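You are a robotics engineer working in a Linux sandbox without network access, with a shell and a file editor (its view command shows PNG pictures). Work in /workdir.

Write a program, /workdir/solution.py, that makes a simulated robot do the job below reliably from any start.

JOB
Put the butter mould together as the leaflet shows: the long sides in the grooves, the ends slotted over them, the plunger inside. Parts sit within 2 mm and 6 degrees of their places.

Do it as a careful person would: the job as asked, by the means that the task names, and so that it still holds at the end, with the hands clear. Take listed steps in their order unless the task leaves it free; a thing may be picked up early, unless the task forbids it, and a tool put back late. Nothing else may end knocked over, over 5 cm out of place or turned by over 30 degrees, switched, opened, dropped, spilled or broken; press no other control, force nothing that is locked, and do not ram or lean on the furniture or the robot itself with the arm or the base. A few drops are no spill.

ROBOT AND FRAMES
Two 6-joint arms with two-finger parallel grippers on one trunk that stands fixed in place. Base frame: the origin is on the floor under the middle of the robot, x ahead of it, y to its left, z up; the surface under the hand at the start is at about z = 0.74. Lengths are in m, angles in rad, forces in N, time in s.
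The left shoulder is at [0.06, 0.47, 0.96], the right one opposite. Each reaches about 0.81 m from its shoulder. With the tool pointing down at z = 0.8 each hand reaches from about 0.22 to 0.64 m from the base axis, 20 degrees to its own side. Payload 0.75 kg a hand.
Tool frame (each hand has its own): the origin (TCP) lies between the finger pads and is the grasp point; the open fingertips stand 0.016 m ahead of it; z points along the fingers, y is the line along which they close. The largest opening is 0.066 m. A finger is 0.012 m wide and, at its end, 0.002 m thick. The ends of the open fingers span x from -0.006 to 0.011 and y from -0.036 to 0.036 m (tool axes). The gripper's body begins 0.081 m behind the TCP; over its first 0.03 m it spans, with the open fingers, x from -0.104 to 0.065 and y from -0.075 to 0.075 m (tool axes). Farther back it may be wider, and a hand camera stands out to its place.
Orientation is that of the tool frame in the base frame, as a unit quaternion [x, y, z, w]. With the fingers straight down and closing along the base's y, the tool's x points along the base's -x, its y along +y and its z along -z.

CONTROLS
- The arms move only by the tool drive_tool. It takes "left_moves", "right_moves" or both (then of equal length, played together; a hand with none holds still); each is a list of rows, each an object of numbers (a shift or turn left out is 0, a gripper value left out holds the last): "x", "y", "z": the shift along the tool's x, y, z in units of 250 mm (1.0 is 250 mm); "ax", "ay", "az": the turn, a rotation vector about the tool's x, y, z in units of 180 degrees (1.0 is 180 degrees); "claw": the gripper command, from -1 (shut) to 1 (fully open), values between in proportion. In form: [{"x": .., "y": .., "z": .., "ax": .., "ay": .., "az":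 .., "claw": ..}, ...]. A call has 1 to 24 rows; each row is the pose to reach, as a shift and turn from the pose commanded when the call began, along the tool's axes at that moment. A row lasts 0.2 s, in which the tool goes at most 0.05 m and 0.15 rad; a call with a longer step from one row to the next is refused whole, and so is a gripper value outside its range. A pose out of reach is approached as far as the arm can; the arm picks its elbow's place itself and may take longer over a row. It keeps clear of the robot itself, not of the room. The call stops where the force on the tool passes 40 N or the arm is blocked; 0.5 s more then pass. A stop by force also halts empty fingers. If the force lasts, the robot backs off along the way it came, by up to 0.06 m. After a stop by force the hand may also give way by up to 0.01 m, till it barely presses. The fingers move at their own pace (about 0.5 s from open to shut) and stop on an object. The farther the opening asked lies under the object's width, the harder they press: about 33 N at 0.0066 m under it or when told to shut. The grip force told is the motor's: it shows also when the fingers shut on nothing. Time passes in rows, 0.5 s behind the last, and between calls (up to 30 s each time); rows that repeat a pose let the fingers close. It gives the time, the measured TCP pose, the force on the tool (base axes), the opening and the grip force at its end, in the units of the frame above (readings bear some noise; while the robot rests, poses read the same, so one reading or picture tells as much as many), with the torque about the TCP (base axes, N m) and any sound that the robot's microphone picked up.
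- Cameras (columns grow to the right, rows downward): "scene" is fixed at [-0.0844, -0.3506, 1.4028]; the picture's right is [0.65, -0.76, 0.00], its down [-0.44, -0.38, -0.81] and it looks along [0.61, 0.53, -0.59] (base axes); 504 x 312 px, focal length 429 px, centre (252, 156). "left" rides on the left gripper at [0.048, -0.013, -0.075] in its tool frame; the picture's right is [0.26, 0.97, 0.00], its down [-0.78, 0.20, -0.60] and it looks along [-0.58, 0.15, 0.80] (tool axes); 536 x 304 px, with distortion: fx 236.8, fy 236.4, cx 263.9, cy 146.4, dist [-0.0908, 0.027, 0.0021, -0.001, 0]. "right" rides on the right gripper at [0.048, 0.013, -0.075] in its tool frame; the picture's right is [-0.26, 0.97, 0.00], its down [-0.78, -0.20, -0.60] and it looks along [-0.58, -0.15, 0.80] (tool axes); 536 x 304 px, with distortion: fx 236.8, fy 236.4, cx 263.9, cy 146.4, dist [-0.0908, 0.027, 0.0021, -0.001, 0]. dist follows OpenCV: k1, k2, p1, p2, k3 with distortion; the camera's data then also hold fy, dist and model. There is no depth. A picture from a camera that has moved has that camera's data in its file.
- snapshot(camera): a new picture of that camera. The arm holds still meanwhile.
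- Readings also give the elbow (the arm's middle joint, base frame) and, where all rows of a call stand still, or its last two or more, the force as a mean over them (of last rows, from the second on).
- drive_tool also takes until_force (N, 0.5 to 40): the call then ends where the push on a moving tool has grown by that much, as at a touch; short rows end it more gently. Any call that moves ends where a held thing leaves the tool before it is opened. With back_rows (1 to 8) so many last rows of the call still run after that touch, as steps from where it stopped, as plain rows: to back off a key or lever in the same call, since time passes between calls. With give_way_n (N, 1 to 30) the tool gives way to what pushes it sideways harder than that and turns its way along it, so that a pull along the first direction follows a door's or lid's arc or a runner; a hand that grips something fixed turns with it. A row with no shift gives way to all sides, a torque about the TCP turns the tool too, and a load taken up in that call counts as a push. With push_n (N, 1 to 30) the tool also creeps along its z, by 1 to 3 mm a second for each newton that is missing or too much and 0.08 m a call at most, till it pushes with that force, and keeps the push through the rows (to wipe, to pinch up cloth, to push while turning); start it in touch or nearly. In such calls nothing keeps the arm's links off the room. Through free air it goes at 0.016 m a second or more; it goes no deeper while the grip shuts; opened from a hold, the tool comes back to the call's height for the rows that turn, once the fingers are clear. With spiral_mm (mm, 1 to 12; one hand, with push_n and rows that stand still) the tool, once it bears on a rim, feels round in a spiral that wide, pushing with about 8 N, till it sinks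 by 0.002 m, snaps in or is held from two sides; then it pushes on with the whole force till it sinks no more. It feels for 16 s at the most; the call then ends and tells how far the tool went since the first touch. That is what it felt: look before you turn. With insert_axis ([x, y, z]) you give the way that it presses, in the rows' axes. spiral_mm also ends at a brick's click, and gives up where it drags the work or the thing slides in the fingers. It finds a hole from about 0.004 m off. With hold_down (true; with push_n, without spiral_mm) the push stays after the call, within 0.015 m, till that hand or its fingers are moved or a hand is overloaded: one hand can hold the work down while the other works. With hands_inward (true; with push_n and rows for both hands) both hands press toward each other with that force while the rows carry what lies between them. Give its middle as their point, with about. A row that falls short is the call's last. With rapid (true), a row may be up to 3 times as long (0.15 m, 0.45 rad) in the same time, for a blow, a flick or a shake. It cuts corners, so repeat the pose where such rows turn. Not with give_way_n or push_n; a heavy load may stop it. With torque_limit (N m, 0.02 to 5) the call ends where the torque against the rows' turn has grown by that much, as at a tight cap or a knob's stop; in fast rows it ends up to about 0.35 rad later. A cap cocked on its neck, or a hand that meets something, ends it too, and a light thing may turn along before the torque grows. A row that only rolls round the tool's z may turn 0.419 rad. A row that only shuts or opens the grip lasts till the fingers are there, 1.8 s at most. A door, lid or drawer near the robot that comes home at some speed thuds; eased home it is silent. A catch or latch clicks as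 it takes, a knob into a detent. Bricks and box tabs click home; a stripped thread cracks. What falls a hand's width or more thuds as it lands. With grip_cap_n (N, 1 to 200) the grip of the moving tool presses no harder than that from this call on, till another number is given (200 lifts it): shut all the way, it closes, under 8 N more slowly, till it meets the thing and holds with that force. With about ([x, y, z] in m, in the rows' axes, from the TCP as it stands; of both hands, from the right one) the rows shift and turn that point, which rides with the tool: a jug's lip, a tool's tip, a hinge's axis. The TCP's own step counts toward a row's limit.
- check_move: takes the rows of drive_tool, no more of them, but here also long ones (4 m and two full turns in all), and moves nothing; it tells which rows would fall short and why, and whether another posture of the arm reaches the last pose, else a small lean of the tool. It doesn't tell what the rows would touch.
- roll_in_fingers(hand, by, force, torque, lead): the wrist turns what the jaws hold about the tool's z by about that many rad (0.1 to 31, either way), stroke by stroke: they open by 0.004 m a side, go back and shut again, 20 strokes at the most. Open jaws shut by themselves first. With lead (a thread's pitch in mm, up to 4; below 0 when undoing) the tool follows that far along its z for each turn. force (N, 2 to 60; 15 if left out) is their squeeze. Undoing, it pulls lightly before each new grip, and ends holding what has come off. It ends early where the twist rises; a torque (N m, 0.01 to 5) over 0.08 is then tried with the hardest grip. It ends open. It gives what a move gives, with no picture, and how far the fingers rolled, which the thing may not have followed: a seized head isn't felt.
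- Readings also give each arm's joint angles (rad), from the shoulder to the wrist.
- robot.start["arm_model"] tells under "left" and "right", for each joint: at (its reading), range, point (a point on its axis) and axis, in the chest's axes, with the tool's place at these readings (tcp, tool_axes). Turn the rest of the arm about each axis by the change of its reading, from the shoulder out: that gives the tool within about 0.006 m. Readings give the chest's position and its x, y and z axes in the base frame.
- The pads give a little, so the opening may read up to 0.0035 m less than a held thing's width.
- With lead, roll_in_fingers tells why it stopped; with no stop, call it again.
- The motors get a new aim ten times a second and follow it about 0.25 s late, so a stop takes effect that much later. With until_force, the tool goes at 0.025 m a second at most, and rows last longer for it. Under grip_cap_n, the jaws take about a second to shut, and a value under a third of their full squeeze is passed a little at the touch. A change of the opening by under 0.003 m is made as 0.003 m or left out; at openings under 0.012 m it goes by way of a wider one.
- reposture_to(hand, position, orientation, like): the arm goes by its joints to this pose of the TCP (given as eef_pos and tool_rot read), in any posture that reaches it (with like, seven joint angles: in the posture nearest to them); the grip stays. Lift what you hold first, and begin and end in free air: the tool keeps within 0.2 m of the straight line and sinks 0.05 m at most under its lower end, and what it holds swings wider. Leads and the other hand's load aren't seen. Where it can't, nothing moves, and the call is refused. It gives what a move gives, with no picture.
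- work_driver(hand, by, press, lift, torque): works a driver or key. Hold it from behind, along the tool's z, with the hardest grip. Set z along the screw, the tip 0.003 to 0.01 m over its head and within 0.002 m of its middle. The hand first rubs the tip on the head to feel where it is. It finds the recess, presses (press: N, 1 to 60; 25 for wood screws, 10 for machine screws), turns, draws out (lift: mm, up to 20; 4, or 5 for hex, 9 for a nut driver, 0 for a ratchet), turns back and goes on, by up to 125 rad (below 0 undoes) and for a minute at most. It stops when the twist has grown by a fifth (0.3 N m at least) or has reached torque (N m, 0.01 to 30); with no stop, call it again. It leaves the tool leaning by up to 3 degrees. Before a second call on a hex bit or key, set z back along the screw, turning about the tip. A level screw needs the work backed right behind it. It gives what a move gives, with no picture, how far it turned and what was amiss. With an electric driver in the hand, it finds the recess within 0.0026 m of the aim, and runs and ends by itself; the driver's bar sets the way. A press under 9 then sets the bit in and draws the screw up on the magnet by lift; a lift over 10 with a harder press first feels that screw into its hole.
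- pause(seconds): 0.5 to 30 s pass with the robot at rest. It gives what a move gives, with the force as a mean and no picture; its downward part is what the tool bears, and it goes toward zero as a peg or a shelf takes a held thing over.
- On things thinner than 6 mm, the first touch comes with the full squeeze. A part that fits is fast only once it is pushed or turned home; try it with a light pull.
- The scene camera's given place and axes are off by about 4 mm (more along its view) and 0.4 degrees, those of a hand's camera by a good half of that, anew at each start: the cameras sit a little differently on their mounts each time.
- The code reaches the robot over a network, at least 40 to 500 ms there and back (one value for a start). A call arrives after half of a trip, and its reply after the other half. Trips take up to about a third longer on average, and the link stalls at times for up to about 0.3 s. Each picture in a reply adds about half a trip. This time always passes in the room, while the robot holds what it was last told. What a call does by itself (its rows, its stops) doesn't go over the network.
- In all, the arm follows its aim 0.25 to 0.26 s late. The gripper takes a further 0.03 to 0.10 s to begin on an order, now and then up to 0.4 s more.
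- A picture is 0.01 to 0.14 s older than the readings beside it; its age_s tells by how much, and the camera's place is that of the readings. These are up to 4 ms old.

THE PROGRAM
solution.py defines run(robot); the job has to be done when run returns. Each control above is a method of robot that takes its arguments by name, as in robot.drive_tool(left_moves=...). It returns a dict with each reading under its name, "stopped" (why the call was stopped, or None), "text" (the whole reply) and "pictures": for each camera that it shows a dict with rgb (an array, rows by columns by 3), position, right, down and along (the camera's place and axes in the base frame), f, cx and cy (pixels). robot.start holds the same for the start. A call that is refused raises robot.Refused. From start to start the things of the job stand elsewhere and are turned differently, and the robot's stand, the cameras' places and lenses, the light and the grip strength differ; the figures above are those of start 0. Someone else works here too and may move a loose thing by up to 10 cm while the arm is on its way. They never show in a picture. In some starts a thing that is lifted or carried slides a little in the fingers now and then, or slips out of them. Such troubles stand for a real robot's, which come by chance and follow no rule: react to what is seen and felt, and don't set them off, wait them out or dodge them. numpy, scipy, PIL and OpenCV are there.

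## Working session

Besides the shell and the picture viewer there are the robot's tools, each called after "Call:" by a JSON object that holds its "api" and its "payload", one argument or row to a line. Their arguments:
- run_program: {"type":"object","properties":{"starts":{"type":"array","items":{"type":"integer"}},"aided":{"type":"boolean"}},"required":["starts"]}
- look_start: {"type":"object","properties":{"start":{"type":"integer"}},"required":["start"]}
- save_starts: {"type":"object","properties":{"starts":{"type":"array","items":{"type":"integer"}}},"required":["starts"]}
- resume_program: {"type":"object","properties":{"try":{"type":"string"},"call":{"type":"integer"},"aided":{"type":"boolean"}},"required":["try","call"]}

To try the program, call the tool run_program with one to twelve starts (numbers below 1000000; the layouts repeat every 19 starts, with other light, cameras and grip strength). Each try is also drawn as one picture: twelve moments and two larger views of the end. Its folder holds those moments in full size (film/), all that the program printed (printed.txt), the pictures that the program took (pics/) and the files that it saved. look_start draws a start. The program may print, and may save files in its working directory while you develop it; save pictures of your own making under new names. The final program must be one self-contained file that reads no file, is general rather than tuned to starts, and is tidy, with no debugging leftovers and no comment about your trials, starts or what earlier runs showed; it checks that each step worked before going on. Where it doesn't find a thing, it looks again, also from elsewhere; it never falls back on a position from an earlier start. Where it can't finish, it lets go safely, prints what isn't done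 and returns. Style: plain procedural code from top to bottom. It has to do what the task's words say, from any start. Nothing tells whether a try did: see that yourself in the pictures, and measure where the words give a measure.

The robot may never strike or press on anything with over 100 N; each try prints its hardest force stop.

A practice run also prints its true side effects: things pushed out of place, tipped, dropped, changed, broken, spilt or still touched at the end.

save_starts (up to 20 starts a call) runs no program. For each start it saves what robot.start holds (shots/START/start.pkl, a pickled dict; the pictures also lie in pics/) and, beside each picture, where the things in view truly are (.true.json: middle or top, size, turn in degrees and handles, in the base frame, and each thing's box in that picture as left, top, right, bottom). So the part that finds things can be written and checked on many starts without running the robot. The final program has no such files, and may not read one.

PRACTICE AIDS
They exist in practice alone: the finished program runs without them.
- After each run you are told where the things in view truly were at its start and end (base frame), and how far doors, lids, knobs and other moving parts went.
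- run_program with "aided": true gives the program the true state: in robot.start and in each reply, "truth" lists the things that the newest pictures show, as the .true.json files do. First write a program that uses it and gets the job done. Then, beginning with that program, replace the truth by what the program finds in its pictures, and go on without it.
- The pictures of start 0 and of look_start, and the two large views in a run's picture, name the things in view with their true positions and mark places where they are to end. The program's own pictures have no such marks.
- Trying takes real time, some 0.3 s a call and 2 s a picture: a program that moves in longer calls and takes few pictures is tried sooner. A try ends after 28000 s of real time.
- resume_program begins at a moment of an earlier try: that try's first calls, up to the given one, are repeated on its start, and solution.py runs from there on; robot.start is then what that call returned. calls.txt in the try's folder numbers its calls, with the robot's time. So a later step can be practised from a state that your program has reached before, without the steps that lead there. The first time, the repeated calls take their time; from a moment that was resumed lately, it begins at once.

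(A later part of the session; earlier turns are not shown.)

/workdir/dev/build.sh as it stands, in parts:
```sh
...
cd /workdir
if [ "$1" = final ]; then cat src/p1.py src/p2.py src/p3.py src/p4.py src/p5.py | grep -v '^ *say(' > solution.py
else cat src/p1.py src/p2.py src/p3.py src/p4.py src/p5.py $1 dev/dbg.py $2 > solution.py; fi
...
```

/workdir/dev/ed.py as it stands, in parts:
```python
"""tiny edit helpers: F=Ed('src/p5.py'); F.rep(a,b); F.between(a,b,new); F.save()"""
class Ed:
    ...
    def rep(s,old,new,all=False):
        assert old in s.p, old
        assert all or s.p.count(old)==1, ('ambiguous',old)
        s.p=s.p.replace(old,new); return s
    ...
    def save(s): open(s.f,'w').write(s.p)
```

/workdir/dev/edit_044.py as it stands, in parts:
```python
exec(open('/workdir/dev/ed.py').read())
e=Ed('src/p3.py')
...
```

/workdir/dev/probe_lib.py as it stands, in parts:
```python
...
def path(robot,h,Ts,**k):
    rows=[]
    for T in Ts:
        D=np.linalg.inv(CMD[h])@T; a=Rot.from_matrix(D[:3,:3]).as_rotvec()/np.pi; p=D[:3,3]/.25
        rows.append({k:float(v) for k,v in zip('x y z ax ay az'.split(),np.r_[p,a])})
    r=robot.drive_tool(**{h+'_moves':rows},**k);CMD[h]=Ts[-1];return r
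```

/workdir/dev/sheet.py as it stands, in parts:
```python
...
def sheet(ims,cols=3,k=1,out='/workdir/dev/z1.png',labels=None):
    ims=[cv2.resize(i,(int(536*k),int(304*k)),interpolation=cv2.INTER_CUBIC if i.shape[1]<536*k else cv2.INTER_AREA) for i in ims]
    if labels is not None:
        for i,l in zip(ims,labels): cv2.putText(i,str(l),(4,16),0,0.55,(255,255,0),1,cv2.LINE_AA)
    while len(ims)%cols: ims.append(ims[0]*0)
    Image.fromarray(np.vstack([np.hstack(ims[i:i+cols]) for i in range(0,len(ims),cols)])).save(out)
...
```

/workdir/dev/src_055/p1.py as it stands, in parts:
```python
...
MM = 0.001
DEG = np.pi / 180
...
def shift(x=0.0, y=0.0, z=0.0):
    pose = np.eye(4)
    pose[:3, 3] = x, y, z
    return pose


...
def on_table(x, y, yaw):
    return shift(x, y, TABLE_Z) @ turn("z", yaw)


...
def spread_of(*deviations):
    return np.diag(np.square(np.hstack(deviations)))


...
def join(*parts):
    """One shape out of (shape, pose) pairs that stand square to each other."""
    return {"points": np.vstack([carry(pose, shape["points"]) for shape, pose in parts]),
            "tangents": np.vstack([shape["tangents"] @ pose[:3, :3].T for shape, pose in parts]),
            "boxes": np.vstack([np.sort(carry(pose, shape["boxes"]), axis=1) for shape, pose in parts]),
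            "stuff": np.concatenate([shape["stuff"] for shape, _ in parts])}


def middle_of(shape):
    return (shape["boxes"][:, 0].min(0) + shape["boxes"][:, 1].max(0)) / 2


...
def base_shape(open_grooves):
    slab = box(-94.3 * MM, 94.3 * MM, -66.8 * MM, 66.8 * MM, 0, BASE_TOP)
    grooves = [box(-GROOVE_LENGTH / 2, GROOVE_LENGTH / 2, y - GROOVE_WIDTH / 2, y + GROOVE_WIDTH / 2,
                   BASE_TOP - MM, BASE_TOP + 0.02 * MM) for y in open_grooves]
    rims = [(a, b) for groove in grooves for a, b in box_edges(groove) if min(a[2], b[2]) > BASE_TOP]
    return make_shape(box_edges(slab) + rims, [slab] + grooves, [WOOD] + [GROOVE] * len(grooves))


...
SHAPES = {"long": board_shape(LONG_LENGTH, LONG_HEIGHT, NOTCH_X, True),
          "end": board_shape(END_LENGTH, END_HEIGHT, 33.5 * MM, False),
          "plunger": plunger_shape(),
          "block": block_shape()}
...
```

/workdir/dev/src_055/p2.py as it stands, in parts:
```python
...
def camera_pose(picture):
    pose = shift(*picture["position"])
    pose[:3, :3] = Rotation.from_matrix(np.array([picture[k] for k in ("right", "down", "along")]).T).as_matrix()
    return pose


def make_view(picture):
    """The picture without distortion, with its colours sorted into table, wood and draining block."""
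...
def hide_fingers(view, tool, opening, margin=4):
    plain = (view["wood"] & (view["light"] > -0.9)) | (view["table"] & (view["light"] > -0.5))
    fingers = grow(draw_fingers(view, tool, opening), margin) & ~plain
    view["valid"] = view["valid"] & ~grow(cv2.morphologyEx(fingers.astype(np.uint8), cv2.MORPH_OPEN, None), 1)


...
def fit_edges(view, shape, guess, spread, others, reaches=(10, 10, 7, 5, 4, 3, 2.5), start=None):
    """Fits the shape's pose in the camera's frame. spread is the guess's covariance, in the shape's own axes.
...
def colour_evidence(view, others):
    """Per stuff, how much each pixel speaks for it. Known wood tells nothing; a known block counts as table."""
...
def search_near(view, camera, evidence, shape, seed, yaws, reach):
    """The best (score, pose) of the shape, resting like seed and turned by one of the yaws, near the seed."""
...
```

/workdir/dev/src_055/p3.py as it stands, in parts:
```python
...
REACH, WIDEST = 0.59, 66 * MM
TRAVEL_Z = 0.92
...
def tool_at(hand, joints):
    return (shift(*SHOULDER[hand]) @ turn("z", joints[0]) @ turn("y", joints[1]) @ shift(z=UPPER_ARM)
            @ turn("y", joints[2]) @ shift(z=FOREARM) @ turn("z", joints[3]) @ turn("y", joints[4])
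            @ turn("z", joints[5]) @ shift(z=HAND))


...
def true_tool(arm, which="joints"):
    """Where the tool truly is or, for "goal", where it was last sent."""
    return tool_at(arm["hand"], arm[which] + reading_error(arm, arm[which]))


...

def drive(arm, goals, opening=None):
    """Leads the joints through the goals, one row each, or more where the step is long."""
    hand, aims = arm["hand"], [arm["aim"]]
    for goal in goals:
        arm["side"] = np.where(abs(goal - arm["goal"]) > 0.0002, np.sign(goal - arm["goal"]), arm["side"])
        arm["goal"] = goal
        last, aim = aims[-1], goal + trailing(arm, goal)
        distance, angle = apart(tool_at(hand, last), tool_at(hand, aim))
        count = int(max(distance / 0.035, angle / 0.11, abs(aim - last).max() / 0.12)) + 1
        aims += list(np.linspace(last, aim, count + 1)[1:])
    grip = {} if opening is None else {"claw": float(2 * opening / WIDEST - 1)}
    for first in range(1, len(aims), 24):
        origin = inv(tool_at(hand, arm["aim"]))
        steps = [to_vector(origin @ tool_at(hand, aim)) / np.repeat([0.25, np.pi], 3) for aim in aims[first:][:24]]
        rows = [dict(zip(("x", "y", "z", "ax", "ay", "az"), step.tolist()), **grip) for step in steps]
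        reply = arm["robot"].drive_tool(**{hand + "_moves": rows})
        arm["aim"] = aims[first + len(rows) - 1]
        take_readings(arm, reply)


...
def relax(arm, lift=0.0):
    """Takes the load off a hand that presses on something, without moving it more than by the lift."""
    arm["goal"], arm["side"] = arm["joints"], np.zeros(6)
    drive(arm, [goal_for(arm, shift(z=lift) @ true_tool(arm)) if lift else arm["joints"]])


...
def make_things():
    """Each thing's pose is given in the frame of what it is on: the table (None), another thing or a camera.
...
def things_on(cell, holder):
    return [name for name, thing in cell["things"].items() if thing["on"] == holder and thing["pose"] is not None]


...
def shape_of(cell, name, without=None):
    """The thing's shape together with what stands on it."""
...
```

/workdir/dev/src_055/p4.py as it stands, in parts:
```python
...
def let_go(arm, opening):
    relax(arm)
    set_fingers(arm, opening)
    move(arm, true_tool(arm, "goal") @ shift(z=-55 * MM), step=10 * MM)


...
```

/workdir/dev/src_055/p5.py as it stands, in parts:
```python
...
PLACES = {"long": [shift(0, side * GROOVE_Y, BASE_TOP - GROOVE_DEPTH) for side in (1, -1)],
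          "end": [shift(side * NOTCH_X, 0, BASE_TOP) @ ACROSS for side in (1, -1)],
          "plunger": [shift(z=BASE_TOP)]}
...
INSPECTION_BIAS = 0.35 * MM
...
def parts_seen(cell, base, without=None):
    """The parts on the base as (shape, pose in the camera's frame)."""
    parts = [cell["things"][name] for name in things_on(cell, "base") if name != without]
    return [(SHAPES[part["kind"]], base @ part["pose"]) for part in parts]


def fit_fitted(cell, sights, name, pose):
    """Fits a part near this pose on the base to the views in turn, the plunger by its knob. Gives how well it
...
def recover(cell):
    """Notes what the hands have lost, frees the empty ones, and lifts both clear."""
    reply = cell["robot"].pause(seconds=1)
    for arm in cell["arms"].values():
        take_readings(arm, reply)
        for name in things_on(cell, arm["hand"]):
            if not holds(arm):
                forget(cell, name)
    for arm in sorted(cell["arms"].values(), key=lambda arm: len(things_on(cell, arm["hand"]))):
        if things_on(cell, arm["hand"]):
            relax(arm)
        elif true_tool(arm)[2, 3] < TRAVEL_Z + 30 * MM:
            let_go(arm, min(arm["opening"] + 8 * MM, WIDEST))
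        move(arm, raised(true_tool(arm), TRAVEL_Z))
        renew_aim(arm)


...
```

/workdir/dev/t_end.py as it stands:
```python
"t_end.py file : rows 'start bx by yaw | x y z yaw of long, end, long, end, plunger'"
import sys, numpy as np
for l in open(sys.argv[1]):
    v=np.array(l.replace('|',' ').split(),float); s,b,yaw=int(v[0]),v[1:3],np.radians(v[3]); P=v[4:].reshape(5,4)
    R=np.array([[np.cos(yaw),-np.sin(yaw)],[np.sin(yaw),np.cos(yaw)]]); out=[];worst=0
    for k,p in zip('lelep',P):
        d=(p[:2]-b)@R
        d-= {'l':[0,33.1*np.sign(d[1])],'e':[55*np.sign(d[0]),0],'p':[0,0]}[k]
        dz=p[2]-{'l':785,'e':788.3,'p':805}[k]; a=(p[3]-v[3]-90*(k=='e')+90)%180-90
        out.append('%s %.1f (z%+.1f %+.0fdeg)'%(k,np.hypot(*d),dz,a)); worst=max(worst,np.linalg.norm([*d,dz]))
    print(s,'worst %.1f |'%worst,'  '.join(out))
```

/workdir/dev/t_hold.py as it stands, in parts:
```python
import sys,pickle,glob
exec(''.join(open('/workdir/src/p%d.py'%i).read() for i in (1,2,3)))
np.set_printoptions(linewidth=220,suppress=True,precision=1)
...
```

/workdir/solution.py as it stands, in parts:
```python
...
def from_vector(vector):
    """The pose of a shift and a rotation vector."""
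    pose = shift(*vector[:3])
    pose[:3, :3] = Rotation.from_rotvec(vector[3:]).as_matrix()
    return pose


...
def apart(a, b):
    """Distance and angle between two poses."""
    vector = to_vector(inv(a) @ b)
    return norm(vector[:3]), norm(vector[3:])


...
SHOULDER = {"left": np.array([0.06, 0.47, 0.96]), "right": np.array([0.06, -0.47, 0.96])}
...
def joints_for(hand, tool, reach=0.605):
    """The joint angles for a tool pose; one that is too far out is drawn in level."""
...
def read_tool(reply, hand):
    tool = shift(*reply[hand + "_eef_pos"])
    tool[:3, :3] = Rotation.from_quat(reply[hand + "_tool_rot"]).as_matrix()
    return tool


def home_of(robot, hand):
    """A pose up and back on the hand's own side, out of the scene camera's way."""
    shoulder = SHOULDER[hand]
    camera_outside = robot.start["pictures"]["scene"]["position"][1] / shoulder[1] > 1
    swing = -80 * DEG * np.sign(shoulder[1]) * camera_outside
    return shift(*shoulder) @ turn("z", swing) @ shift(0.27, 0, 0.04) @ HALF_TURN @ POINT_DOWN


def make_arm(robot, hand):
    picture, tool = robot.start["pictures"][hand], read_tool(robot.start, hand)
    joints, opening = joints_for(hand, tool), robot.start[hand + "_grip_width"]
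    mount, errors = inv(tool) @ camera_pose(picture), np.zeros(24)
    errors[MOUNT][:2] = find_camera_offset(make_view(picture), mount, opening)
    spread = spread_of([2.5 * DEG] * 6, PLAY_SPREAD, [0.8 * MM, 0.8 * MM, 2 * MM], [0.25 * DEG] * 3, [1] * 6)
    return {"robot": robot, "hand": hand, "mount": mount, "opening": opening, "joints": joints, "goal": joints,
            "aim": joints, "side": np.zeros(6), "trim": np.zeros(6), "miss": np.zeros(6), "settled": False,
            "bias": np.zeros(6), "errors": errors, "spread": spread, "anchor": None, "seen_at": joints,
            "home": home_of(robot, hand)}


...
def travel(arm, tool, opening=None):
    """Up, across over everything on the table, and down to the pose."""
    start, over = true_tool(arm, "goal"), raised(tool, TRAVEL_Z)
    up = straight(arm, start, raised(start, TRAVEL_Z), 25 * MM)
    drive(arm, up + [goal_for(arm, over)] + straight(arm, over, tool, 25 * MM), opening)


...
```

Call:
{"api": "run_program", "payload": {
  "starts": [224,225,226,227,228,229,230,231,232,233,234,235]
}}

```text
start 224: the program ran to its end; ended at 1076 s after 500 calls; force stops 0; side effects: none; picture: runs/058_start224/film.png
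truly, at the start (base frame, m): butter mould base middle [0.423, 0.073, 0.751], turned -113.0 degrees; long mould side middle [0.706, 0.482, 0.778], turned -38.0 degrees; short mould end middle [0.654, -0.253, 0.774], turned -27.0 degrees; long mould side middle [0.671, 0.438, 0.778], turned -38.0 degrees; short mould end middle [0.629, -0.303, 0.774], turned -27.0 degrees; butter mould plunger middle [0.58, 0.298, 0.783], turned 8.0 degrees; new flame crown middle [0.5, -0.53, 0.747], turned -90.0 degrees; draining block middle [0.641, -0.278, 0.75], turned -117.0 degrees; enamel burner cap middle [0.64, -0.52, 0.744], turned -90.0 degrees; knurled brass nut middle [0.46, -0.65, 0.746], turned -90.0 degrees
truly, at the end (base frame, m): butter mould base middle [0.408, 0.084, 0.751], turned -114.0 degrees; long mould side middle [0.438, 0.07, 0.785], turned -114.0 degrees; short mould end middle [0.385, 0.033, 0.788], turned 156.0 degrees; long mould side middle [0.377, 0.097, 0.785], turned -114.0 degrees; short mould end middle [0.43, 0.134, 0.788], turned 156.0 degrees; butter mould plunger middle [0.407, 0.084, 0.805], turned 66.0 degrees; new flame crown middle [0.5, -0.53, 0.747], turned -90.0 degrees; knurled brass nut middle [0.46, -0.65, 0.746], turned -90.0 degrees; burnt flame crown middle [0.46, -0.74, 0.747], turned -90.0 degrees; enamel burner cap middle [0.64, -0.52, 0.744], turned -90.0 degrees; pan support middle [0.6, -0.66, 0.759], turned -90.0 degrees; draining block middle [0.641, -0.278, 0.75], turned -117.0 degrees
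Trouble: the end 2 has moved
Trouble: the end 2 has moved
Trouble: the end 2 has moved
The mould is together.

start 225: the program ran to its end; ended at 547 s after 319 calls; force stops 0; side effects: none; picture: runs/058_start225/film.png
truly, at the start (base frame, m): butter mould base middle [0.547, 0.162, 0.751], turned 36.0 degrees; long mould side middle [0.532, 0.573, 0.778], turned -25.0 degrees; short mould end middle [0.524, -0.249, 0.774], turned 15.0 degrees; long mould side middle [0.508, 0.522, 0.778], turned -25.0 degrees; short mould end middle [0.539, -0.303, 0.774], turned 15.0 degrees; butter mould plunger middle [0.6, 0.394, 0.783], turned -37.0 degrees; draining block middle [0.532, -0.276, 0.75], turned -75.0 degrees; new flame crown middle [0.55, -0.48, 0.747], turned -90.0 degrees
truly, at the end (base frame, m): butter mould base middle [0.51, 0.183, 0.751], turned 36.0 degrees; long mould side middle [0.529, 0.156, 0.785], turned 36.0 degrees; short mould end middle [0.465, 0.15, 0.788], turned 126.0 degrees; long mould side middle [0.49, 0.209, 0.785], turned 36.0 degrees; short mould end middle [0.554, 0.216, 0.788], turned 127.0 degrees; butter mould plunger middle [0.51, 0.183, 0.805], turned -144.0 degrees; new flame crown middle [0.55, -0.48, 0.747], turned -90.0 degrees; knurled brass nut middle [0.51, -0.6, 0.746], turned -90.0 degrees; draining block middle [0.532, -0.276, 0.75], turned -75.0 degrees; burnt flame crown middle [0.51, -0.69, 0.747], turned -90.0 degrees; pan support middle [0.65, -0.61, 0.759], turned -90.0 degrees; enamel burner cap middle [0.69, -0.47, 0.744], turned -90.0 degrees
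The mould is together.

start 226: the program ran to its end; ended at 898 s after 427 calls; force stops 0; side effects: none; picture: runs/058_start226/film.png
truly, at the start (base frame, m): butter mould base middle [0.526, 0.188, 0.751], turned 21.0 degrees; long mould side middle [0.462, 0.578, 0.778], turned 40.0 degrees; short mould end middle [0.677, -0.193, 0.774], turned -34.0 degrees; long mould side middle [0.498, 0.534, 0.778], turned 40.0 degrees; short mould end middle [0.646, -0.239, 0.774], turned -34.0 degrees; butter mould plunger middle [0.608, 0.454, 0.783], turned 87.0 degrees; new flame crown middle [0.5, -0.43, 0.747], turned -90.0 degrees; draining block middle [0.662, -0.216, 0.75], turned -124.0 degrees; enamel burner cap middle [0.64, -0.42, 0.744], turned -90.0 degrees
truly, at the end (base frame, m): butter mould base middle [0.482, 0.186, 0.751], turned 20.0 degrees; long mould side middle [0.469, 0.217, 0.785], turned 20.0 degrees; short mould end middle [0.429, 0.167, 0.789], turned 110.0 degrees; long mould side middle [0.492, 0.154, 0.785], turned 20.0 degrees; short mould end middle [0.533, 0.204, 0.788], turned 110.0 degrees; butter mould plunger middle [0.481, 0.185, 0.805], turned 20.0 degrees; knurled brass nut middle [0.46, -0.55, 0.746], turned -90.0 degrees; new flame crown middle [0.5, -0.43, 0.747], turned -90.0 degrees; burnt flame crown middle [0.46, -0.64, 0.747], turned -90.0 degrees; pan support middle [0.6, -0.56, 0.759], turned -90.0 degrees; enamel burner cap middle [0.64, -0.42, 0.744], turned -90.0 degrees
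Trouble: the base has moved
The mould is together.

start 227: the program ran to its end; ended at 773 s after 396 calls; force stops 0; side effects: none; picture: runs/058_start227/film.png
truly, at the start (base frame, m): butter mould base middle [0.556, 0.113, 0.751], turned 124.0 degrees; long mould side middle [0.566, 0.57, 0.778], turned -31.0 degrees; short mould end middle [0.558, -0.155, 0.774], turned -28.0 degrees; long mould side middle [0.537, 0.522, 0.778], turned -31.0 degrees; short mould end middle [0.532, -0.204, 0.774], turned -28.0 degrees; butter mould plunger middle [0.54, 0.359, 0.783], turned 143.0 degrees; draining block middle [0.545, -0.179, 0.75], turned -118.0 degrees; draining block middle [0.552, 0.546, 0.75], turned -121.0 degrees; new flame crown middle [0.5, -0.43, 0.747], turned -90.0 degrees; enamel burner cap middle [0.64, -0.42, 0.744], turned -90.0 degrees
truly, at the end (base frame, m): butter mould base middle [0.47, 0.181, 0.751], turned 126.0 degrees; long mould side middle [0.443, 0.161, 0.785], turned -54.0 degrees; short mould end middle [0.438, 0.225, 0.789], turned -144.0 degrees; long mould side middle [0.497, 0.2, 0.785], turned -54.0 degrees; short mould end middle [0.503, 0.136, 0.789], turned -144.0 degrees; butter mould plunger middle [0.47, 0.181, 0.805], turned 125.0 degrees; knurled brass nut middle [0.46, -0.55, 0.746], turned -90.0 degrees; new flame crown middle [0.5, -0.43, 0.747], turned -90.0 degrees; burnt flame crown middle [0.46, -0.64, 0.747], turned -90.0 degrees; pan support middle [0.6, -0.56, 0.759], turned -90.0 degrees; enamel burner cap middle [0.64, -0.42, 0.744], turned -90.0 degrees; draining block middle [0.543, -0.181, 0.75], turned -118.0 degrees
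Trouble: row 2 steps farther than a row can; nothing moved
Trouble: row 1 steps farther than a row can; nothing moved
The mould is together.

start 228: the program ran to its end; ended at 596 s after 356 calls; force stops 0; side effects: none; picture: runs/058_start228/film.png
truly, at the start (base frame, m): butter mould base middle [0.474, 0.153, 0.751], turned -119.0 degrees; long mould side middle [0.455, 0.6, 0.778], turned -18.0 degrees; short mould end middle [0.51, -0.124, 0.774], turned 18.0 degrees; long mould side middle [0.438, 0.547, 0.778], turned -18.0 degrees; short mould end middle [0.528, -0.177, 0.774], turned 18.0 degrees; butter mould plunger middle [0.509, 0.345, 0.783], turned 11.0 degrees; draining block middle [0.519, -0.151, 0.75], turned -72.0 degrees; leaflet middle [0.748, 0.189, 0.873], turned -88.0 degrees; draining block middle [0.446, 0.573, 0.75], turned -108.0 degrees; new flame crown middle [0.5, -0.43, 0.747], turned -90.0 degrees
truly, at the end (base frame, m): butter mould base middle [0.472, 0.153, 0.751], turned -119.0 degrees; long mould side middle [0.501, 0.138, 0.785], turned -119.0 degrees; short mould end middle [0.445, 0.106, 0.789], turned 151.0 degrees; long mould side middle [0.443, 0.17, 0.785], turned -119.0 degrees; short mould end middle [0.499, 0.202, 0.788], turned 151.0 degrees; butter mould plunger middle [0.472, 0.154, 0.805], turned 61.0 degrees; knurled brass nut middle [0.46, -0.55, 0.746], turned -90.0 degrees; new flame crown middle [0.5, -0.43, 0.747], turned -90.0 degrees; burnt flame crown middle [0.46, -0.64, 0.747], turned -90.0 degrees; pan support middle [0.6, -0.56, 0.759], turned -90.0 degrees; enamel burner cap middle [0.64, -0.42, 0.744], turned -90.0 degrees; draining block middle [0.519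, -0.151, 0.75], turned -71.0 degrees
The mould is together.

start 229: the program ran to its end; ended at 585 s after 343 calls; force stops 0; side effects: none; picture: runs/058_start229/film.png
truly, at the start (base frame, m): butter mould base middle [0.553, 0.09, 0.751], turned 127.0 degrees; long mould side middle [0.51, 0.559, 0.778], turned 2.0 degrees; short mould end middle [0.601, -0.206, 0.774], turned -30.0 degrees; long mould side middle [0.512, 0.503, 0.778], turned 2.0 degrees; short mould end middle [0.573, -0.254, 0.774], turned -30.0 degrees; butter mould plunger middle [0.637, 0.357, 0.783], turned 32.0 degrees; draining block middle [0.587, -0.23, 0.75], turned -120.0 degrees
truly, at the end (base frame, m): butter mould base middle [0.462, 0.159, 0.751], turned 127.0 degrees; long mould side middle [0.437, 0.139, 0.785], turned -53.0 degrees; short mould end middle [0.429, 0.203, 0.789], turned -143.0 degrees; long mould side middle [0.489, 0.179, 0.785], turned -52.0 degrees; short mould end middle [0.497, 0.115, 0.789], turned -143.0 degrees; butter mould plunger middle [0.463, 0.16, 0.805], turned 127.0 degrees; knurled brass nut middle [0.51, -0.6, 0.746], turned -90.0 degrees; new flame crown middle [0.55, -0.48, 0.747], turned -90.0 degrees; burnt flame crown middle [0.51, -0.69, 0.747], turned -90.0 degrees; pan support middle [0.65, -0.61, 0.759], turned -90.0 degrees; draining block middle [0.585, -0.233, 0.75], turned -120.0 degrees; enamel burner cap middle [0.69, -0.47, 0.744], turned -90.0 degrees
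The mould is together.

start 230: the program ran to its end; ended at 703 s after 370 calls; force stops 0; side effects: none; picture: runs/058_start230/film.png
truly, at the start (base frame, m): butter mould base middle [0.522, 0.15, 0.751], turned 148.0 degrees; long mould side middle [0.453, 0.587, 0.778], turned -23.0 degrees; short mould end middle [0.446, -0.133, 0.774], turned 9.0 degrees; long mould side middle [0.431, 0.536, 0.778], turned -23.0 degrees; short mould end middle [0.454, -0.189, 0.774], turned 9.0 degrees; butter mould plunger middle [0.568, 0.37, 0.783], turned -179.0 degrees; draining block middle [0.45, -0.161, 0.75], turned -81.0 degrees
truly, at the end (base frame, m): butter mould base middle [0.467, 0.183, 0.751], turned 148.0 degrees; long mould side middle [0.45, 0.154, 0.785], turned -32.0 degrees; short mould end middle [0.42, 0.212, 0.789], turned 58.0 degrees; long mould side middle [0.485, 0.211, 0.785], turned -32.0 degrees; short mould end middle [0.514, 0.153, 0.788], turned 58.0 degrees; butter mould plunger middle [0.468, 0.183, 0.805], turned 148.0 degrees; knurled brass nut middle [0.46, -0.55, 0.746], turned -90.0 degrees; new flame crown middle [0.5, -0.43, 0.747], turned -90.0 degrees; burnt flame crown middle [0.46, -0.64, 0.747], turned -90.0 degrees; pan support middle [0.6, -0.56, 0.759], turned -90.0 degrees; enamel burner cap middle [0.64, -0.42, 0.744], turned -90.0 degrees; draining block middle [0.449, -0.161, 0.75], turned -81.0 degrees
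Trouble: the hand didn't get to its place at the base
Trouble: the left arm was stopped: stopped in row 5 (left hand): the held thing left the tool; the commanded pose is now the measured one
The mould is together.

start 231: the program ran to its end; ended at 545 s after 312 calls; force stops 0; side effects: none; picture: runs/058_start231/film.png
truly, at the start (base frame, m): butter mould base middle [0.459, 0.114, 0.751], turned 48.0 degrees; long mould side middle [0.496, 0.619, 0.778], turned 18.0 degrees; short mould end middle [0.655, -0.172, 0.774], turned -39.0 degrees; long mould side middle [0.514, 0.566, 0.778], turned 18.0 degrees; short mould end middle [0.62, -0.216, 0.774], turned -39.0 degrees; butter mould plunger middle [0.595, 0.422, 0.783], turned -9.0 degrees; new flame crown middle [0.5, -0.43, 0.747], turned -90.0 degrees; draining block middle [0.638, -0.194, 0.75], turned -129.0 degrees
truly, at the end (base frame, m): butter mould base middle [0.458, 0.114, 0.751], turned 48.0 degrees; long mould side middle [0.434, 0.136, 0.785], turned -132.0 degrees; short mould end middle [0.421, 0.073, 0.789], turned 138.0 degrees; long mould side middle [0.483, 0.092, 0.785], turned -132.0 degrees; short mould end middle [0.495, 0.156, 0.789], turned 138.0 degrees; butter mould plunger middle [0.458, 0.115, 0.805], turned -132.0 degrees; knurled brass nut middle [0.46, -0.55, 0.746], turned -90.0 degrees; new flame crown middle [0.5, -0.43, 0.747], turned -90.0 degrees; burnt flame crown middle [0.46, -0.64, 0.747], turned -90.0 degrees; pan support middle [0.6, -0.56, 0.759], turned -90.0 degrees; enamel burner cap middle [0.64, -0.42, 0.744], turned -90.0 degrees
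The mould is together.

start 232: the program ran to its end; ended at 588 s after 352 calls; force stops 0; side effects: none; picture: runs/058_start232/film.png
truly, at the start (base frame, m): butter mould base middle [0.506, 0.12, 0.751], turned -179.0 degrees; long mould side middle [0.567, 0.561, 0.778], turned -13.0 degrees; short mould end middle [0.606, -0.138, 0.774], turned -13.0 degrees; long mould side middle [0.555, 0.506, 0.778], turned -13.0 degrees; short mould end middle [0.594, -0.193, 0.774], turned -13.0 degrees; butter mould plunger middle [0.609, 0.353, 0.783], turned -101.0 degrees; burnt flame crown middle [0.56, -0.64, 0.747], turned -90.0 degrees
truly, at the end (base frame, m): butter mould base middle [0.46, 0.157, 0.751], turned -180.0 degrees; long mould side middle [0.459, 0.125, 0.785], turned 0.0 degrees; short mould end middle [0.404, 0.158, 0.789], turned -90.0 degrees; long mould side middle [0.459, 0.191, 0.785], turned 0.0 degrees; short mould end middle [0.514, 0.158, 0.789], turned -90.0 degrees; butter mould plunger middle [0.459, 0.157, 0.805], turned -180.0 degrees; draining block middle [0.561, 0.533, 0.75], turned -102.0 degrees
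The mould is together.

start 233: the program ran to its end; ended at 560 s after 352 calls; force stops 0; side effects: none; picture: runs/058_start233/film.png
truly, at the start (base frame, m): butter mould base middle [0.536, 0.156, 0.751], turned -108.0 degrees; long mould side middle [0.557, 0.538, 0.778], turned 29.0 degrees; short mould end middle [0.603, -0.221, 0.774], turned -13.0 degrees; long mould side middle [0.584, 0.489, 0.778], turned 29.0 degrees; short mould end middle [0.591, -0.276, 0.774], turned -13.0 degrees; butter mould plunger middle [0.535, 0.386, 0.783], turned 3.0 degrees; burnt flame crown middle [0.51, -0.69, 0.747], turned -90.0 degrees; knurled brass nut middle [0.51, -0.6, 0.746], turned -90.0 degrees; new flame crown middle [0.55, -0.48, 0.747], turned -90.0 degrees
truly, at the end (base frame, m): butter mould base middle [0.501, 0.177, 0.751], turned -108.0 degrees; long mould side middle [0.469, 0.186, 0.785], turned -108.0 degrees; short mould end middle [0.483, 0.123, 0.788], turned -18.0 degrees; long mould side middle [0.532, 0.166, 0.785], turned -108.0 degrees; short mould end middle [0.517, 0.229, 0.788], turned -18.0 degrees; butter mould plunger middle [0.5, 0.176, 0.805], turned 72.0 degrees; new flame crown middle [0.55, -0.48, 0.747], turned -90.0 degrees; knurled brass nut middle [0.51, -0.6, 0.746], turned -90.0 degrees; burnt flame crown middle [0.51, -0.69, 0.747], turned -90.0 degrees; draining block middle [0.596, -0.251, 0.75], turned -103.0 degrees; pan support middle [0.65, -0.61, 0.759], turned -90.0 degrees; enamel burner cap middle [0.69, -0.47, 0.744], turned -90.0 degrees
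The mould is together.

start 234: the program ran to its end; ended at 458 s after 259 calls; force stops 0; side effects: none; picture: runs/058_start234/film.png
truly, at the start (base frame, m): butter mould base middle [0.525, 0.199, 0.751], turned -125.0 degrees; long mould side middle [0.45, 0.672, 0.778], turned -27.0 degrees; short mould end middle [0.459, 0.014, 0.774], turned -7.0 degrees; long mould side middle [0.424, 0.622, 0.778], turned -27.0 degrees; short mould end middle [0.453, -0.041, 0.774], turned -7.0 degrees; butter mould plunger middle [0.483, 0.459, 0.783], turned 157.0 degrees; draining block middle [0.456, -0.013, 0.75], turned -97.0 degrees; leaflet middle [0.79, 0.179, 0.873], turned -84.0 degrees
truly, at the end (base frame, m): butter mould base middle [0.525, 0.198, 0.751], turned -125.0 degrees; long mould side middle [0.551, 0.179, 0.785], turned 55.0 degrees; short mould end middle [0.492, 0.153, 0.788], turned -35.0 degrees; long mould side middle [0.497, 0.217, 0.785], turned 55.0 degrees; short mould end middle [0.555, 0.244, 0.788], turned 145.0 degrees; butter mould plunger middle [0.525, 0.198, 0.805], turned 55.0 degrees; knurled brass nut middle [0.46, -0.45, 0.746], turned -90.0 degrees; burnt flame crown middle [0.46, -0.54, 0.747], turned -90.0 degrees; new flame crown middle [0.5, -0.33, 0.747], turned -90.0 degrees; pan support middle [0.6, -0.46, 0.759], turned -90.0 degrees; enamel burner cap middle [0.64, -0.32, 0.744], turned -90.0 degrees
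The mould is together.

start 235: the program ran to its end; ended at 554 s after 311 calls; force stops 0; side effects: none; picture: runs/058_start235/film.png
truly, at the start (base frame, m): butter mould base middle [0.492, 0.083, 0.751], turned -16.0 degrees; long mould side middle [0.585, 0.498, 0.778], turned 39.0 degrees; short mould end middle [0.561, -0.131, 0.774], turned -7.0 degrees; long mould side middle [0.62, 0.455, 0.778], turned 39.0 degrees; short mould end middle [0.554, -0.187, 0.774], turned -7.0 degrees; butter mould plunger middle [0.511, 0.23, 0.783], turned -9.0 degrees; draining block middle [0.558, -0.159, 0.75], turned -97.0 degrees; new flame crown middle [0.55, -0.48, 0.747], turned -90.0 degrees
truly, at the end (base frame, m): butter mould base middle [0.422, 0.117, 0.751], turned -15.0 degrees; long mould side middle [0.431, 0.149, 0.785], turned -16.0 degrees; short mould end middle [0.368, 0.132, 0.788], turned 75.0 degrees; long mould side middle [0.413, 0.085, 0.785], turned -16.0 degrees; short mould end middle [0.475, 0.103, 0.788], turned 74.0 degrees; butter mould plunger middle [0.422, 0.118, 0.805], turned -16.0 degrees; new flame crown middle [0.55, -0.48, 0.747], turned -90.0 degrees; knurled brass nut middle [0.51, -0.6, 0.746], turned -90.0 degrees; burnt flame crown middle [0.51, -0.69, 0.747], turned -90.0 degrees; pan support middle [0.65, -0.61, 0.759], turned -90.0 degrees; enamel burner cap middle [0.69, -0.47, 0.744], turned -90.0 degrees
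The mould is together.
```

```bash
cd /workdir
cat > dev/end058.txt <<'E'
224 408 84 -114 | 438 70 785 -114 | 385 33 788 156 | 377 97 785 -114 | 430 134 788 156 | 407 84 805 66
225 510 183 36 | 529 156 785 36 | 465 150 788 126 | 490 209 785 36 | 554 216 788 127 | 510 183 805 -144
226 482 186 20 | 469 217 785 20 | 429 167 789 110 | 492 154 785 20 | 533 204 788 110 | 481 185 805 20
227 470 181 126 | 443 161 785 -54 | 438 225 789 -144 | 497 200 785 -54 | 503 136 789 -144 | 470 181 805 125
228 472 153 -119 | 501 138 785 -119 | 445 106 789 151 | 443 170 785 -119 | 499 202 788 151 | 472 154 805 61
229 462 159 127 | 437 139 785 -53 | 429 203 789 -143 | 489 179 785 -52 | 497 115 789 -143 | 463 160 805 127
230 467 183 148 | 450 154 785 -32 | 420 212 789 58 | 485 211 785 -32 | 514 153 788 58 | 468 183 805 148
231 458 114 48 | 434 136 785 -132 | 421 73 789 138 | 483 92 785 -132 | 495 156 789 138 | 458 115 805 -132
232 460 157 -180 | 459 125 785 0 | 404 158 789 -90 | 459 191 785 0 | 514 158 789 -90 | 459 157 805 -180
233 501 177 -108 | 469 186 785 -108 | 483 123 788 -18 | 532 166 785 -108 | 517 229 788 -18 | 500 176 805 72
234 525 198 -125 | 551 179 785 55 | 492 153 788 -35 | 497 217 785 55 | 555 244 788 145 | 525 198 805 55
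235 422 117 -15 | 431 149 785 -16 | 368 132 788 75 | 413 85 785 -16 | 475 103 788 74 | 422 118 805 -16
E
python dev/t_end.py dev/end058.txt | cut -c1-15 | tr '\n' ';'; python dev/t_end.py dev/end058.txt | sort -k3 -n | tail -2; echo; grep -n -i -B6 -A6 "refus" runs/058_start227/calls.txt | cut -c1-160 | head -50; cat runs/058_start227/printed.txt
```

```text
224 worst 1.0 |;225 worst 0.9 |;226 worst 1.7 |;227 worst 1.1 |;228 worst 1.3 |;229 worst 2.0 |;230 worst 1.1 |;231 worst 1.3 |;232 worst 1.6 |;233 worst 2.0 |;234 worst 1.8 |;235 worst 1.2 |;229 worst 2.0 | l 1.4 (z+0.0 +0deg)  e 0.1 (z+0.7 +0deg)  l 0.6 (z+0.0 +1deg)  e 1.9 (z+0.7 +0deg)  p 1.4 (z+0.0 +0deg)
233 worst 2.0 | l 1.3 (z+0.0 +0deg)  e 2.0 (z-0.3 +0deg)  l 0.9 (z+0.0 +0deg)  e 1.0 (z-0.3 +0deg)  p 1.4 (z+0.0 +0deg)

Trouble: row 2 steps farther than a row can; nothing moved
Trouble: row 1 steps farther than a row can; nothing moved
The mould is together.
```

View /workdir/runs/058_start227/film.png

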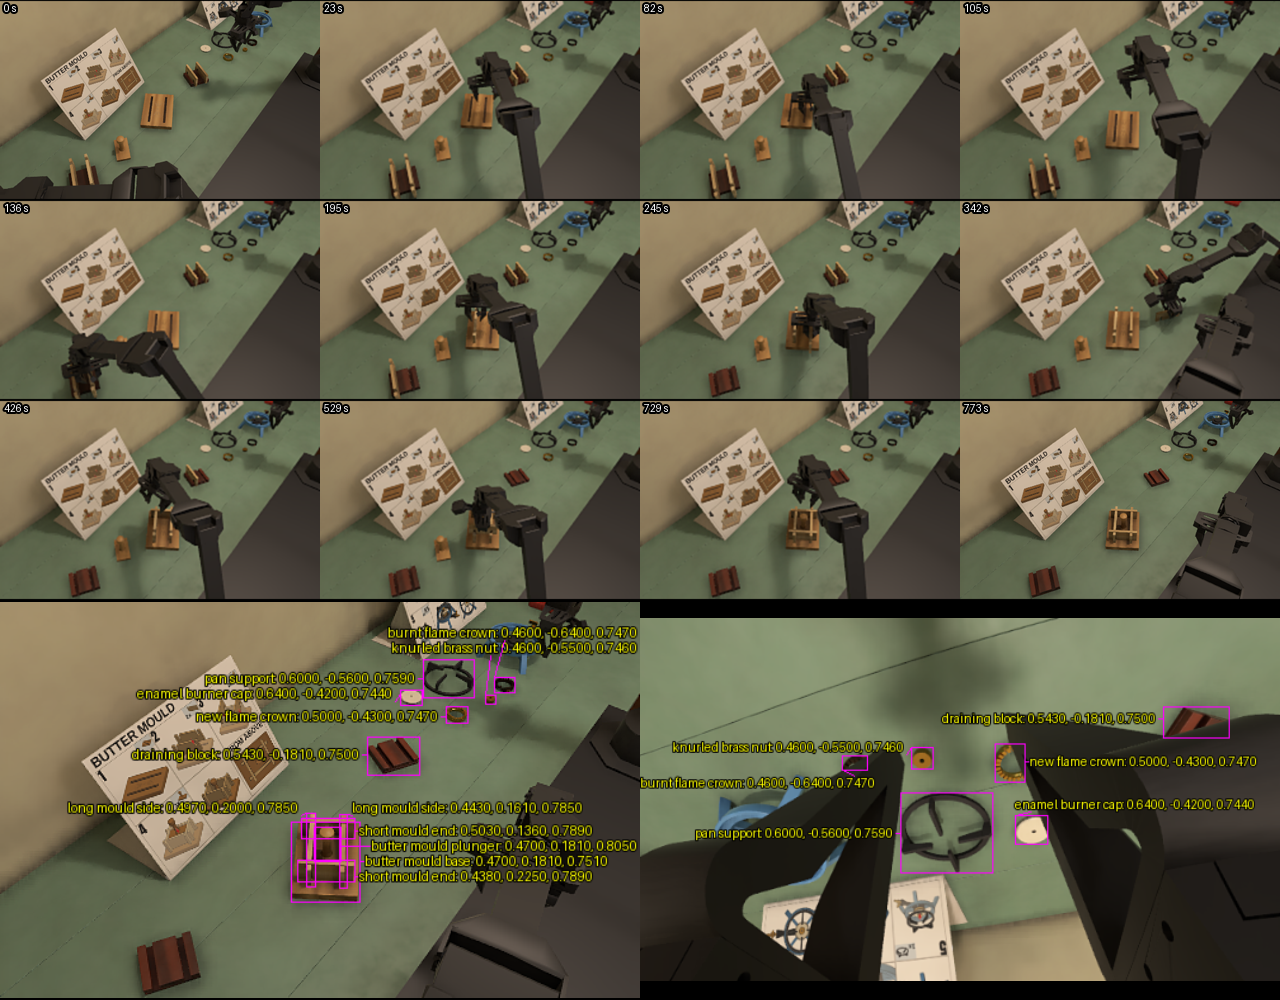

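```bash
cd /workdir; grep -n -B5 -A3 "pause" runs/058_start227/calls.txt | cut -c1-60 | tr '\n' ';'; echo; ls runs/058_start233/pics | tail -6 | tr '\n' ' '; f=$(ls runs/058_start233/pics/*left.json | tail -1); cat $f | tr -d ' \n' | cut -c1-700
```

```text
1:1 3.0 s pause;2-2 6.2 s drive_tool;3-3 7.1 s reposture_to;4-4 11.6 s drive_tool;
383_left.json 383_left.png 389_left.json 389_left.png 392_left.json 392_left.png {"position":[0.4628,0.0909,0.9712],"right":[-0.9375,0.3479,-0.0054],"down":[0.2808,0.7656,0.5789],"along":[0.2056,0.5412,-0.8154],"f":236.8,"cx":263.9,"cy":146.4,"fy":236.4,"dist":[-0.0908,0.027,0.0021,-0.001,0],"model":"radial","age_s":0.025}
```

```bash
cd /workdir && cat > dev/t_last.py <<'E'
"t_last.py run start : re-measure the finished mould in the last inspection's two pictures"
import sys,json,glob
from PIL import Image
exec(''.join(l for i in (1,2,3,4,5) for l in open('/workdir/src/p%d.py'%i) if not l.strip().startswith('say(')))
np.set_printoptions(linewidth=200,suppress=True,precision=1)
run=sys.argv[1]
for l in open('/workdir/dev/end%s.txt'%run):
    v=np.array(l.replace('|',' ').split(),float); s=int(v[0])
    if len(sys.argv)>2 and str(s) not in sys.argv[2:]: continue
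    B=on_table(v[1]*MM,v[2]*MM,v[3]*DEG); d='/workdir/runs/%s_start%d/pics/'%(run,s)
    cell={"things":make_things(),"arms":{}}; cell["things"]["base"]["pose"]=B
    names=["long 1","long 2","end 1","end 2","plunger"]; places=PLACES["long"]+PLACES["end"]+PLACES["plunger"]
    for n,p in zip(names,places): cell["things"][n].update(on="base",pose=p)
    shape=shape_of(cell,"base"); sights=[]
    for f in sorted(glob.glob(d+'*_left.json'))[-2:]:
        pic=json.load(open(f)); pic["rgb"]=np.array(Image.open(f[:-4]+'png').convert('RGB')); view=make_view(pic); cam=camera_pose(pic)
        mount=shift(.048,-.013,-.075); mount[:3,:3]=Rotation.from_matrix(np.array([[.26,.97,0],[-.78,.2,-.6],[-.58,.15,.8]]).T).as_matrix()
        hide_fingers(view,inv(mount),WIDEST,8)
        near=search_near(view,cam,colour_evidence(view,[]),shape,B,np.arange(-12,13,2)*DEG,50)[1]
        fit={"pose":inv(cam)@near}
        for _ in range(3): fit=fit_edges(view,shape,fit["pose"],spread_of([10*MM]*3,[4*DEG]*3),[])
        spread = spread_of(MM, MM, 0.1 * MM, 0.05 * DEG, 0.05 * DEG, DEG)
        sights.append((view,fit_edges(view,base_shape([]),fit["pose"],spread,parts_seen(cell,fit["pose"]),(4,4,3,2.5))["pose"],fit["match"]))
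    out=[]
    for _ in range(2):
        out=[]
        for n,p in zip(names,places):
            score,pose=fit_fitted(cell,[x[:2] for x in sights],n,p); m=shift(*middle_of(SHAPES[cell["things"][n]["kind"]]))
            o=(pose@m-p@m)[:2,3]; cell["things"][n]["pose"]=shift(*o)@p
            o=o-B[0,:2]*INSPECTION_BIAS
            out.append('%s %.1f%s'%(n[0],norm(o)/MM,o/MM))
    print(s,'m%.2f'%min(x[2] for x in sights),' '.join(out))
E
python dev/t_last.py 058 226 229 232 233 234; python dev/t_last.py 056 213 221; awk '{print $1,$2,$4}' runs/058_start227/calls.txt | sed -n 1,60p | tr '\n' ';' | cut -c1-1500
```

```text
226 m0.92 l 1.1[-0.9  0.6] l 0.8[-0.8  0.3] e 0.6[-0.6  0.2] e 0.9[-0.6  0.7] p 0.9[-0.8 -0.5]
229 m0.93 l 0.2[-0.1  0.1] l 0.3[-0.3  0. ] e 0.3[0.3 0.1] e 0.6[0.6 0.1] p 0.6[ 0.6 -0.2]
232 m0.91 l 0.7[ 0.6 -0.2] l 0.6[ 0.6 -0.1] e 0.9[ 0.7 -0.6] e 0.5[-0.2 -0.4] p 0.4[-0.2  0.4]
233 m0.96 l 0.1[ 0.  -0.1] l 0.4[-0.  -0.4] e 0.6[ 0.4 -0.3] e 0.4[-0.3 -0.2] p 0.6[-0.2 -0.5]
234 m0.87 l 1.1[ 1.1 -0.3] l 0.7[0.7 0. ] e 0.7[ 0.2 -0.6] e 1.3[ 1.1 -0.8] p 0.9[0.5 0.7]
213 m0.90 l 0.1[-0.1 -0.1] l 0.4[ 0.3 -0.1] e 0.4[0.3 0.1] e 0.3[-0.3 -0.2] p 0.9[0.2 0.9]
221 m0.95 l 0.3[0.  0.3] l 0.2[0.1 0.2] e 1.0[0.2 1. ] e 0.8[-0.   0.8] p 0.2[-0.   0.2]
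1 3.0 pause;2 6.2 drive_tool;3 7.1 reposture_to;4 11.6 drive_tool;5 11.9 snapshot;6 16.8 drive_tool;7 17.0 snapshot;8 23.1 drive_tool;9 23.3 snapshot;10 27.2 drive_tool;11 27.5 snapshot;12 33.3 drive_tool;13 34.2 drive_tool;14 34.4 snapshot;15 38.7 drive_tool;16 39.0 snapshot;17 51.4 drive_tool;18 51.6 snapshot;19 65.3 drive_tool;20 65.6 snapshot;21 69.1 drive_tool;22 69.4 snapshot;23 73.3 drive_tool;24 73.6 snapshot;25 77.5 drive_tool;26 77.7 snapshot;27 81.7 drive_tool;28 81.9 snapshot;29 85.9 drive_tool;30 86.1 snapshot;31 87.7 drive_tool;32 89.2 drive_tool;33 92.8 drive_tool;34 93.7 drive_tool;35 95.2 drive_tool;36 97.2 drive_tool;37 99.9 drive_tool;38 100.2 snapshot;39 102.1 drive_tool;40 102.4 snapshot;41 105.3 drive_tool;42 105.5 snapshot;43 111.1 drive_tool;44 111.4 snapshot;45 115.7 drive_tool;46 116.0 snapshot;47 119.3 drive_tool;48 119.5 snapshot;49 123.2 drive_tool;50 123.4 snapshot;51 127.4 drive_tool;52 127.6 snapshot;53 131.6 drive_tool;54 131.8 snapshot;55 135.9 drive_tool;56 136.1 snapshot;57 137.9 drive_tool;58 139.9 drive_tool;59 140.1 snapshot;60 144.3 drive_tool;
```

```bash
cd /workdir && cmp solution.py dev/final_056.py; cat > dev/t_ref.py <<'E'
import sys,json
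exec(''.join(l for i in (1,2,3) for l in open('/workdir/src/p%d.py'%i) if not l.strip().startswith('say(')))
np.set_printoptions(linewidth=200,suppress=True,precision=3)
d='/workdir/runs/058_start227/pics/'
scene=json.load(open(d+'000_scene.json')); print('scene',scene['position'])
class R:
    start={"pictures":{"scene":scene}}
    def drive_tool(s,**a):
        rows=list(a.values())[0]; P=[np.eye(4)]+[from_vector(np.array([r[k] for k in("x","y","z","ax","ay","az")])*np.repeat([.25,np.pi],3)) for r in rows]
        S=np.array([apart(p,q) for p,q in zip(P,P[1:])]); print('  rows',len(rows),'largest step',S.max(0),'at row',S.argmax(0)+1)
        return {h+k:v for h in SHOULDER for k,v in (("_eef_pos",[.3,.3,1]),("_tool_rot",[0,1,0,0]),("_grip_width",.066))}|{"stopped":None}
for hand,s in (("left",1),("right",-1)):
    cam=camera_pose(json.load(open(d+'000_%s.json'%hand)))
    mount=shift(.048,-.013*s,-.075); mount[:3,:3]=Rotation.from_matrix(np.array([[.26*s,.97,0],[-.78,.2*s,-.6],[-.58,.15*s,.8]]).T).as_matrix()
    tool=cam@inv(mount); j=joints_for(hand,tool); home=home_of(R,hand)
    print(hand,tool[:3,3],'joints',j,'home',joints_for(hand,home))
    arm={"robot":R(),"hand":hand,"joints":j,"goal":j,"aim":j,"side":np.zeros(6),"trim":np.zeros(6),"bias":np.zeros(6),"errors":np.zeros(24),"seen_at":j}
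    travel(arm,home)
E
python dev/t_ref.py
```

```text
scene [0.056, 0.7234, 1.6853]
left [0.419 0.767 0.958] joints [0.691 0.62  1.121 0.002 1.437 0.684] home [-1.396 -0.075  1.864  0.     1.352  0.   ]
  rows 21 largest step [0.052 0.074] at row [2 2]
right [ 0.369 -0.196  1.023] joints [0.724 0.396 1.24  0.001 1.527 0.723] home [ 0.    -0.075  1.864  0.     1.352  0.   ]
  rows 10 largest step [0.041 0.027] at row [2 1]
```

```bash
cd /workdir && python - <<'E'
exec(open('/workdir/dev/ed.py').read())
e=Ed('src/p3.py')
e.rep('''def drive(arm, goals, opening=None):''','''def fit_rows(hand, aims):
    """Whether the tool gets from each of these joint angles to the next within one row."""
    tools = [tool_at(hand, aim) for aim in aims]
    return (np.array([apart(a, b) for a, b in zip(tools, tools[1:])]) < [0.048, 0.145]).all()


def drive(arm, goals, opening=None):''')
e.rep('''        aims += list(np.linspace(last, aim, count + 1)[1:])
''','''        while not fit_rows(hand, np.linspace(last, aim, count + 1)):
            count += 1
        aims += list(np.linspace(last, aim, count + 1)[1:])
''')
e.save()
e=Ed('src/p5.py')
e.rep('''        if things_on(cell, arm["hand"]):
            relax(arm)
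        elif true_tool(arm)[2, 3] < TRAVEL_Z + 30 * MM:
            let_go(''','''        if things_on(cell, arm["hand"]) or true_tool(arm)[2, 3] > TRAVEL_Z + 30 * MM:
            relax(arm)
        else:
            let_go(''')
e.save()
E
python dev/t_ref.py | grep rows; for s in 224 230; do grep -n pause runs/058_start$s/calls.txt | tr '\n' ';'; echo; done; cat dev/sheet.py | head -30
```

```text
  rows 23 largest step [0.047 0.067] at row [2 2]
  rows 10 largest step [0.041 0.027] at row [2 1]
204:204 440.4 s pause;225:225 488.5 s pause;246:246 537.1 s pause;
43:43 94.8 s pause;95:95 185.0 s pause;
import pickle,numpy as np,cv2,sys
from PIL import Image
def sheet(ims,cols=3,k=1,out='/workdir/dev/z1.png',labels=None):
    ims=[cv2.resize(i,(int(536*k),int(304*k)),interpolation=cv2.INTER_CUBIC if i.shape[1]<536*k else cv2.INTER_AREA) for i in ims]
    if labels is not None:
        for i,l in zip(ims,labels): cv2.putText(i,str(l),(4,16),0,0.55,(255,255,0),1,cv2.LINE_AA)
    while len(ims)%cols: ims.append(ims[0]*0)
    Image.fromarray(np.vstack([np.hstack(ims[i:i+cols]) for i in range(0,len(ims),cols)])).save(out)
if __name__=='__main__':
    st,L=pickle.load(open(sys.argv[1]+'/log.pkl','rb'))
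    idx=[int(a) for a in sys.argv[4:]]
    idx=[i for i in idx if L[i]['s']]
    sheet([L[i]['s']['pictures'][L[i]['h']]['rgb'] for i in idx],int(sys.argv[2]),float(sys.argv[3]),labels=idx)
```

```bash
cd /workdir && python - <<'E'
import sys,glob; sys.path.insert(0,'dev')
from sheet import *
F=[f for f in sorted(glob.glob('runs/058_start224/pics/*.png')) if 168<=int(f.split('/')[-1][:3])<=290]
print([f.split('/')[-1][:-4] for f in F])
F=F[:16]
sheet([np.array(Image.open(f).convert('RGB')) for f in F],4,0.7,labels=[f.split('/')[-1][:-4] for f in F])
E
```

```text
['173_left', '176_left', '179_left', '181_left', '183_left', '186_left', '189_left', '191_left', '193_left', '196_left', '202_left', '207_left', '211_left', '215_right', '217_right', '220_right', '223_right', '225_right', '235_left', '237_left', '239_left', '250_left', '252_left', '256_left', '258_left', '260_left', '262_left', '273_left', '275_left', '279_left', '281_left', '283_left', '285_left']
```

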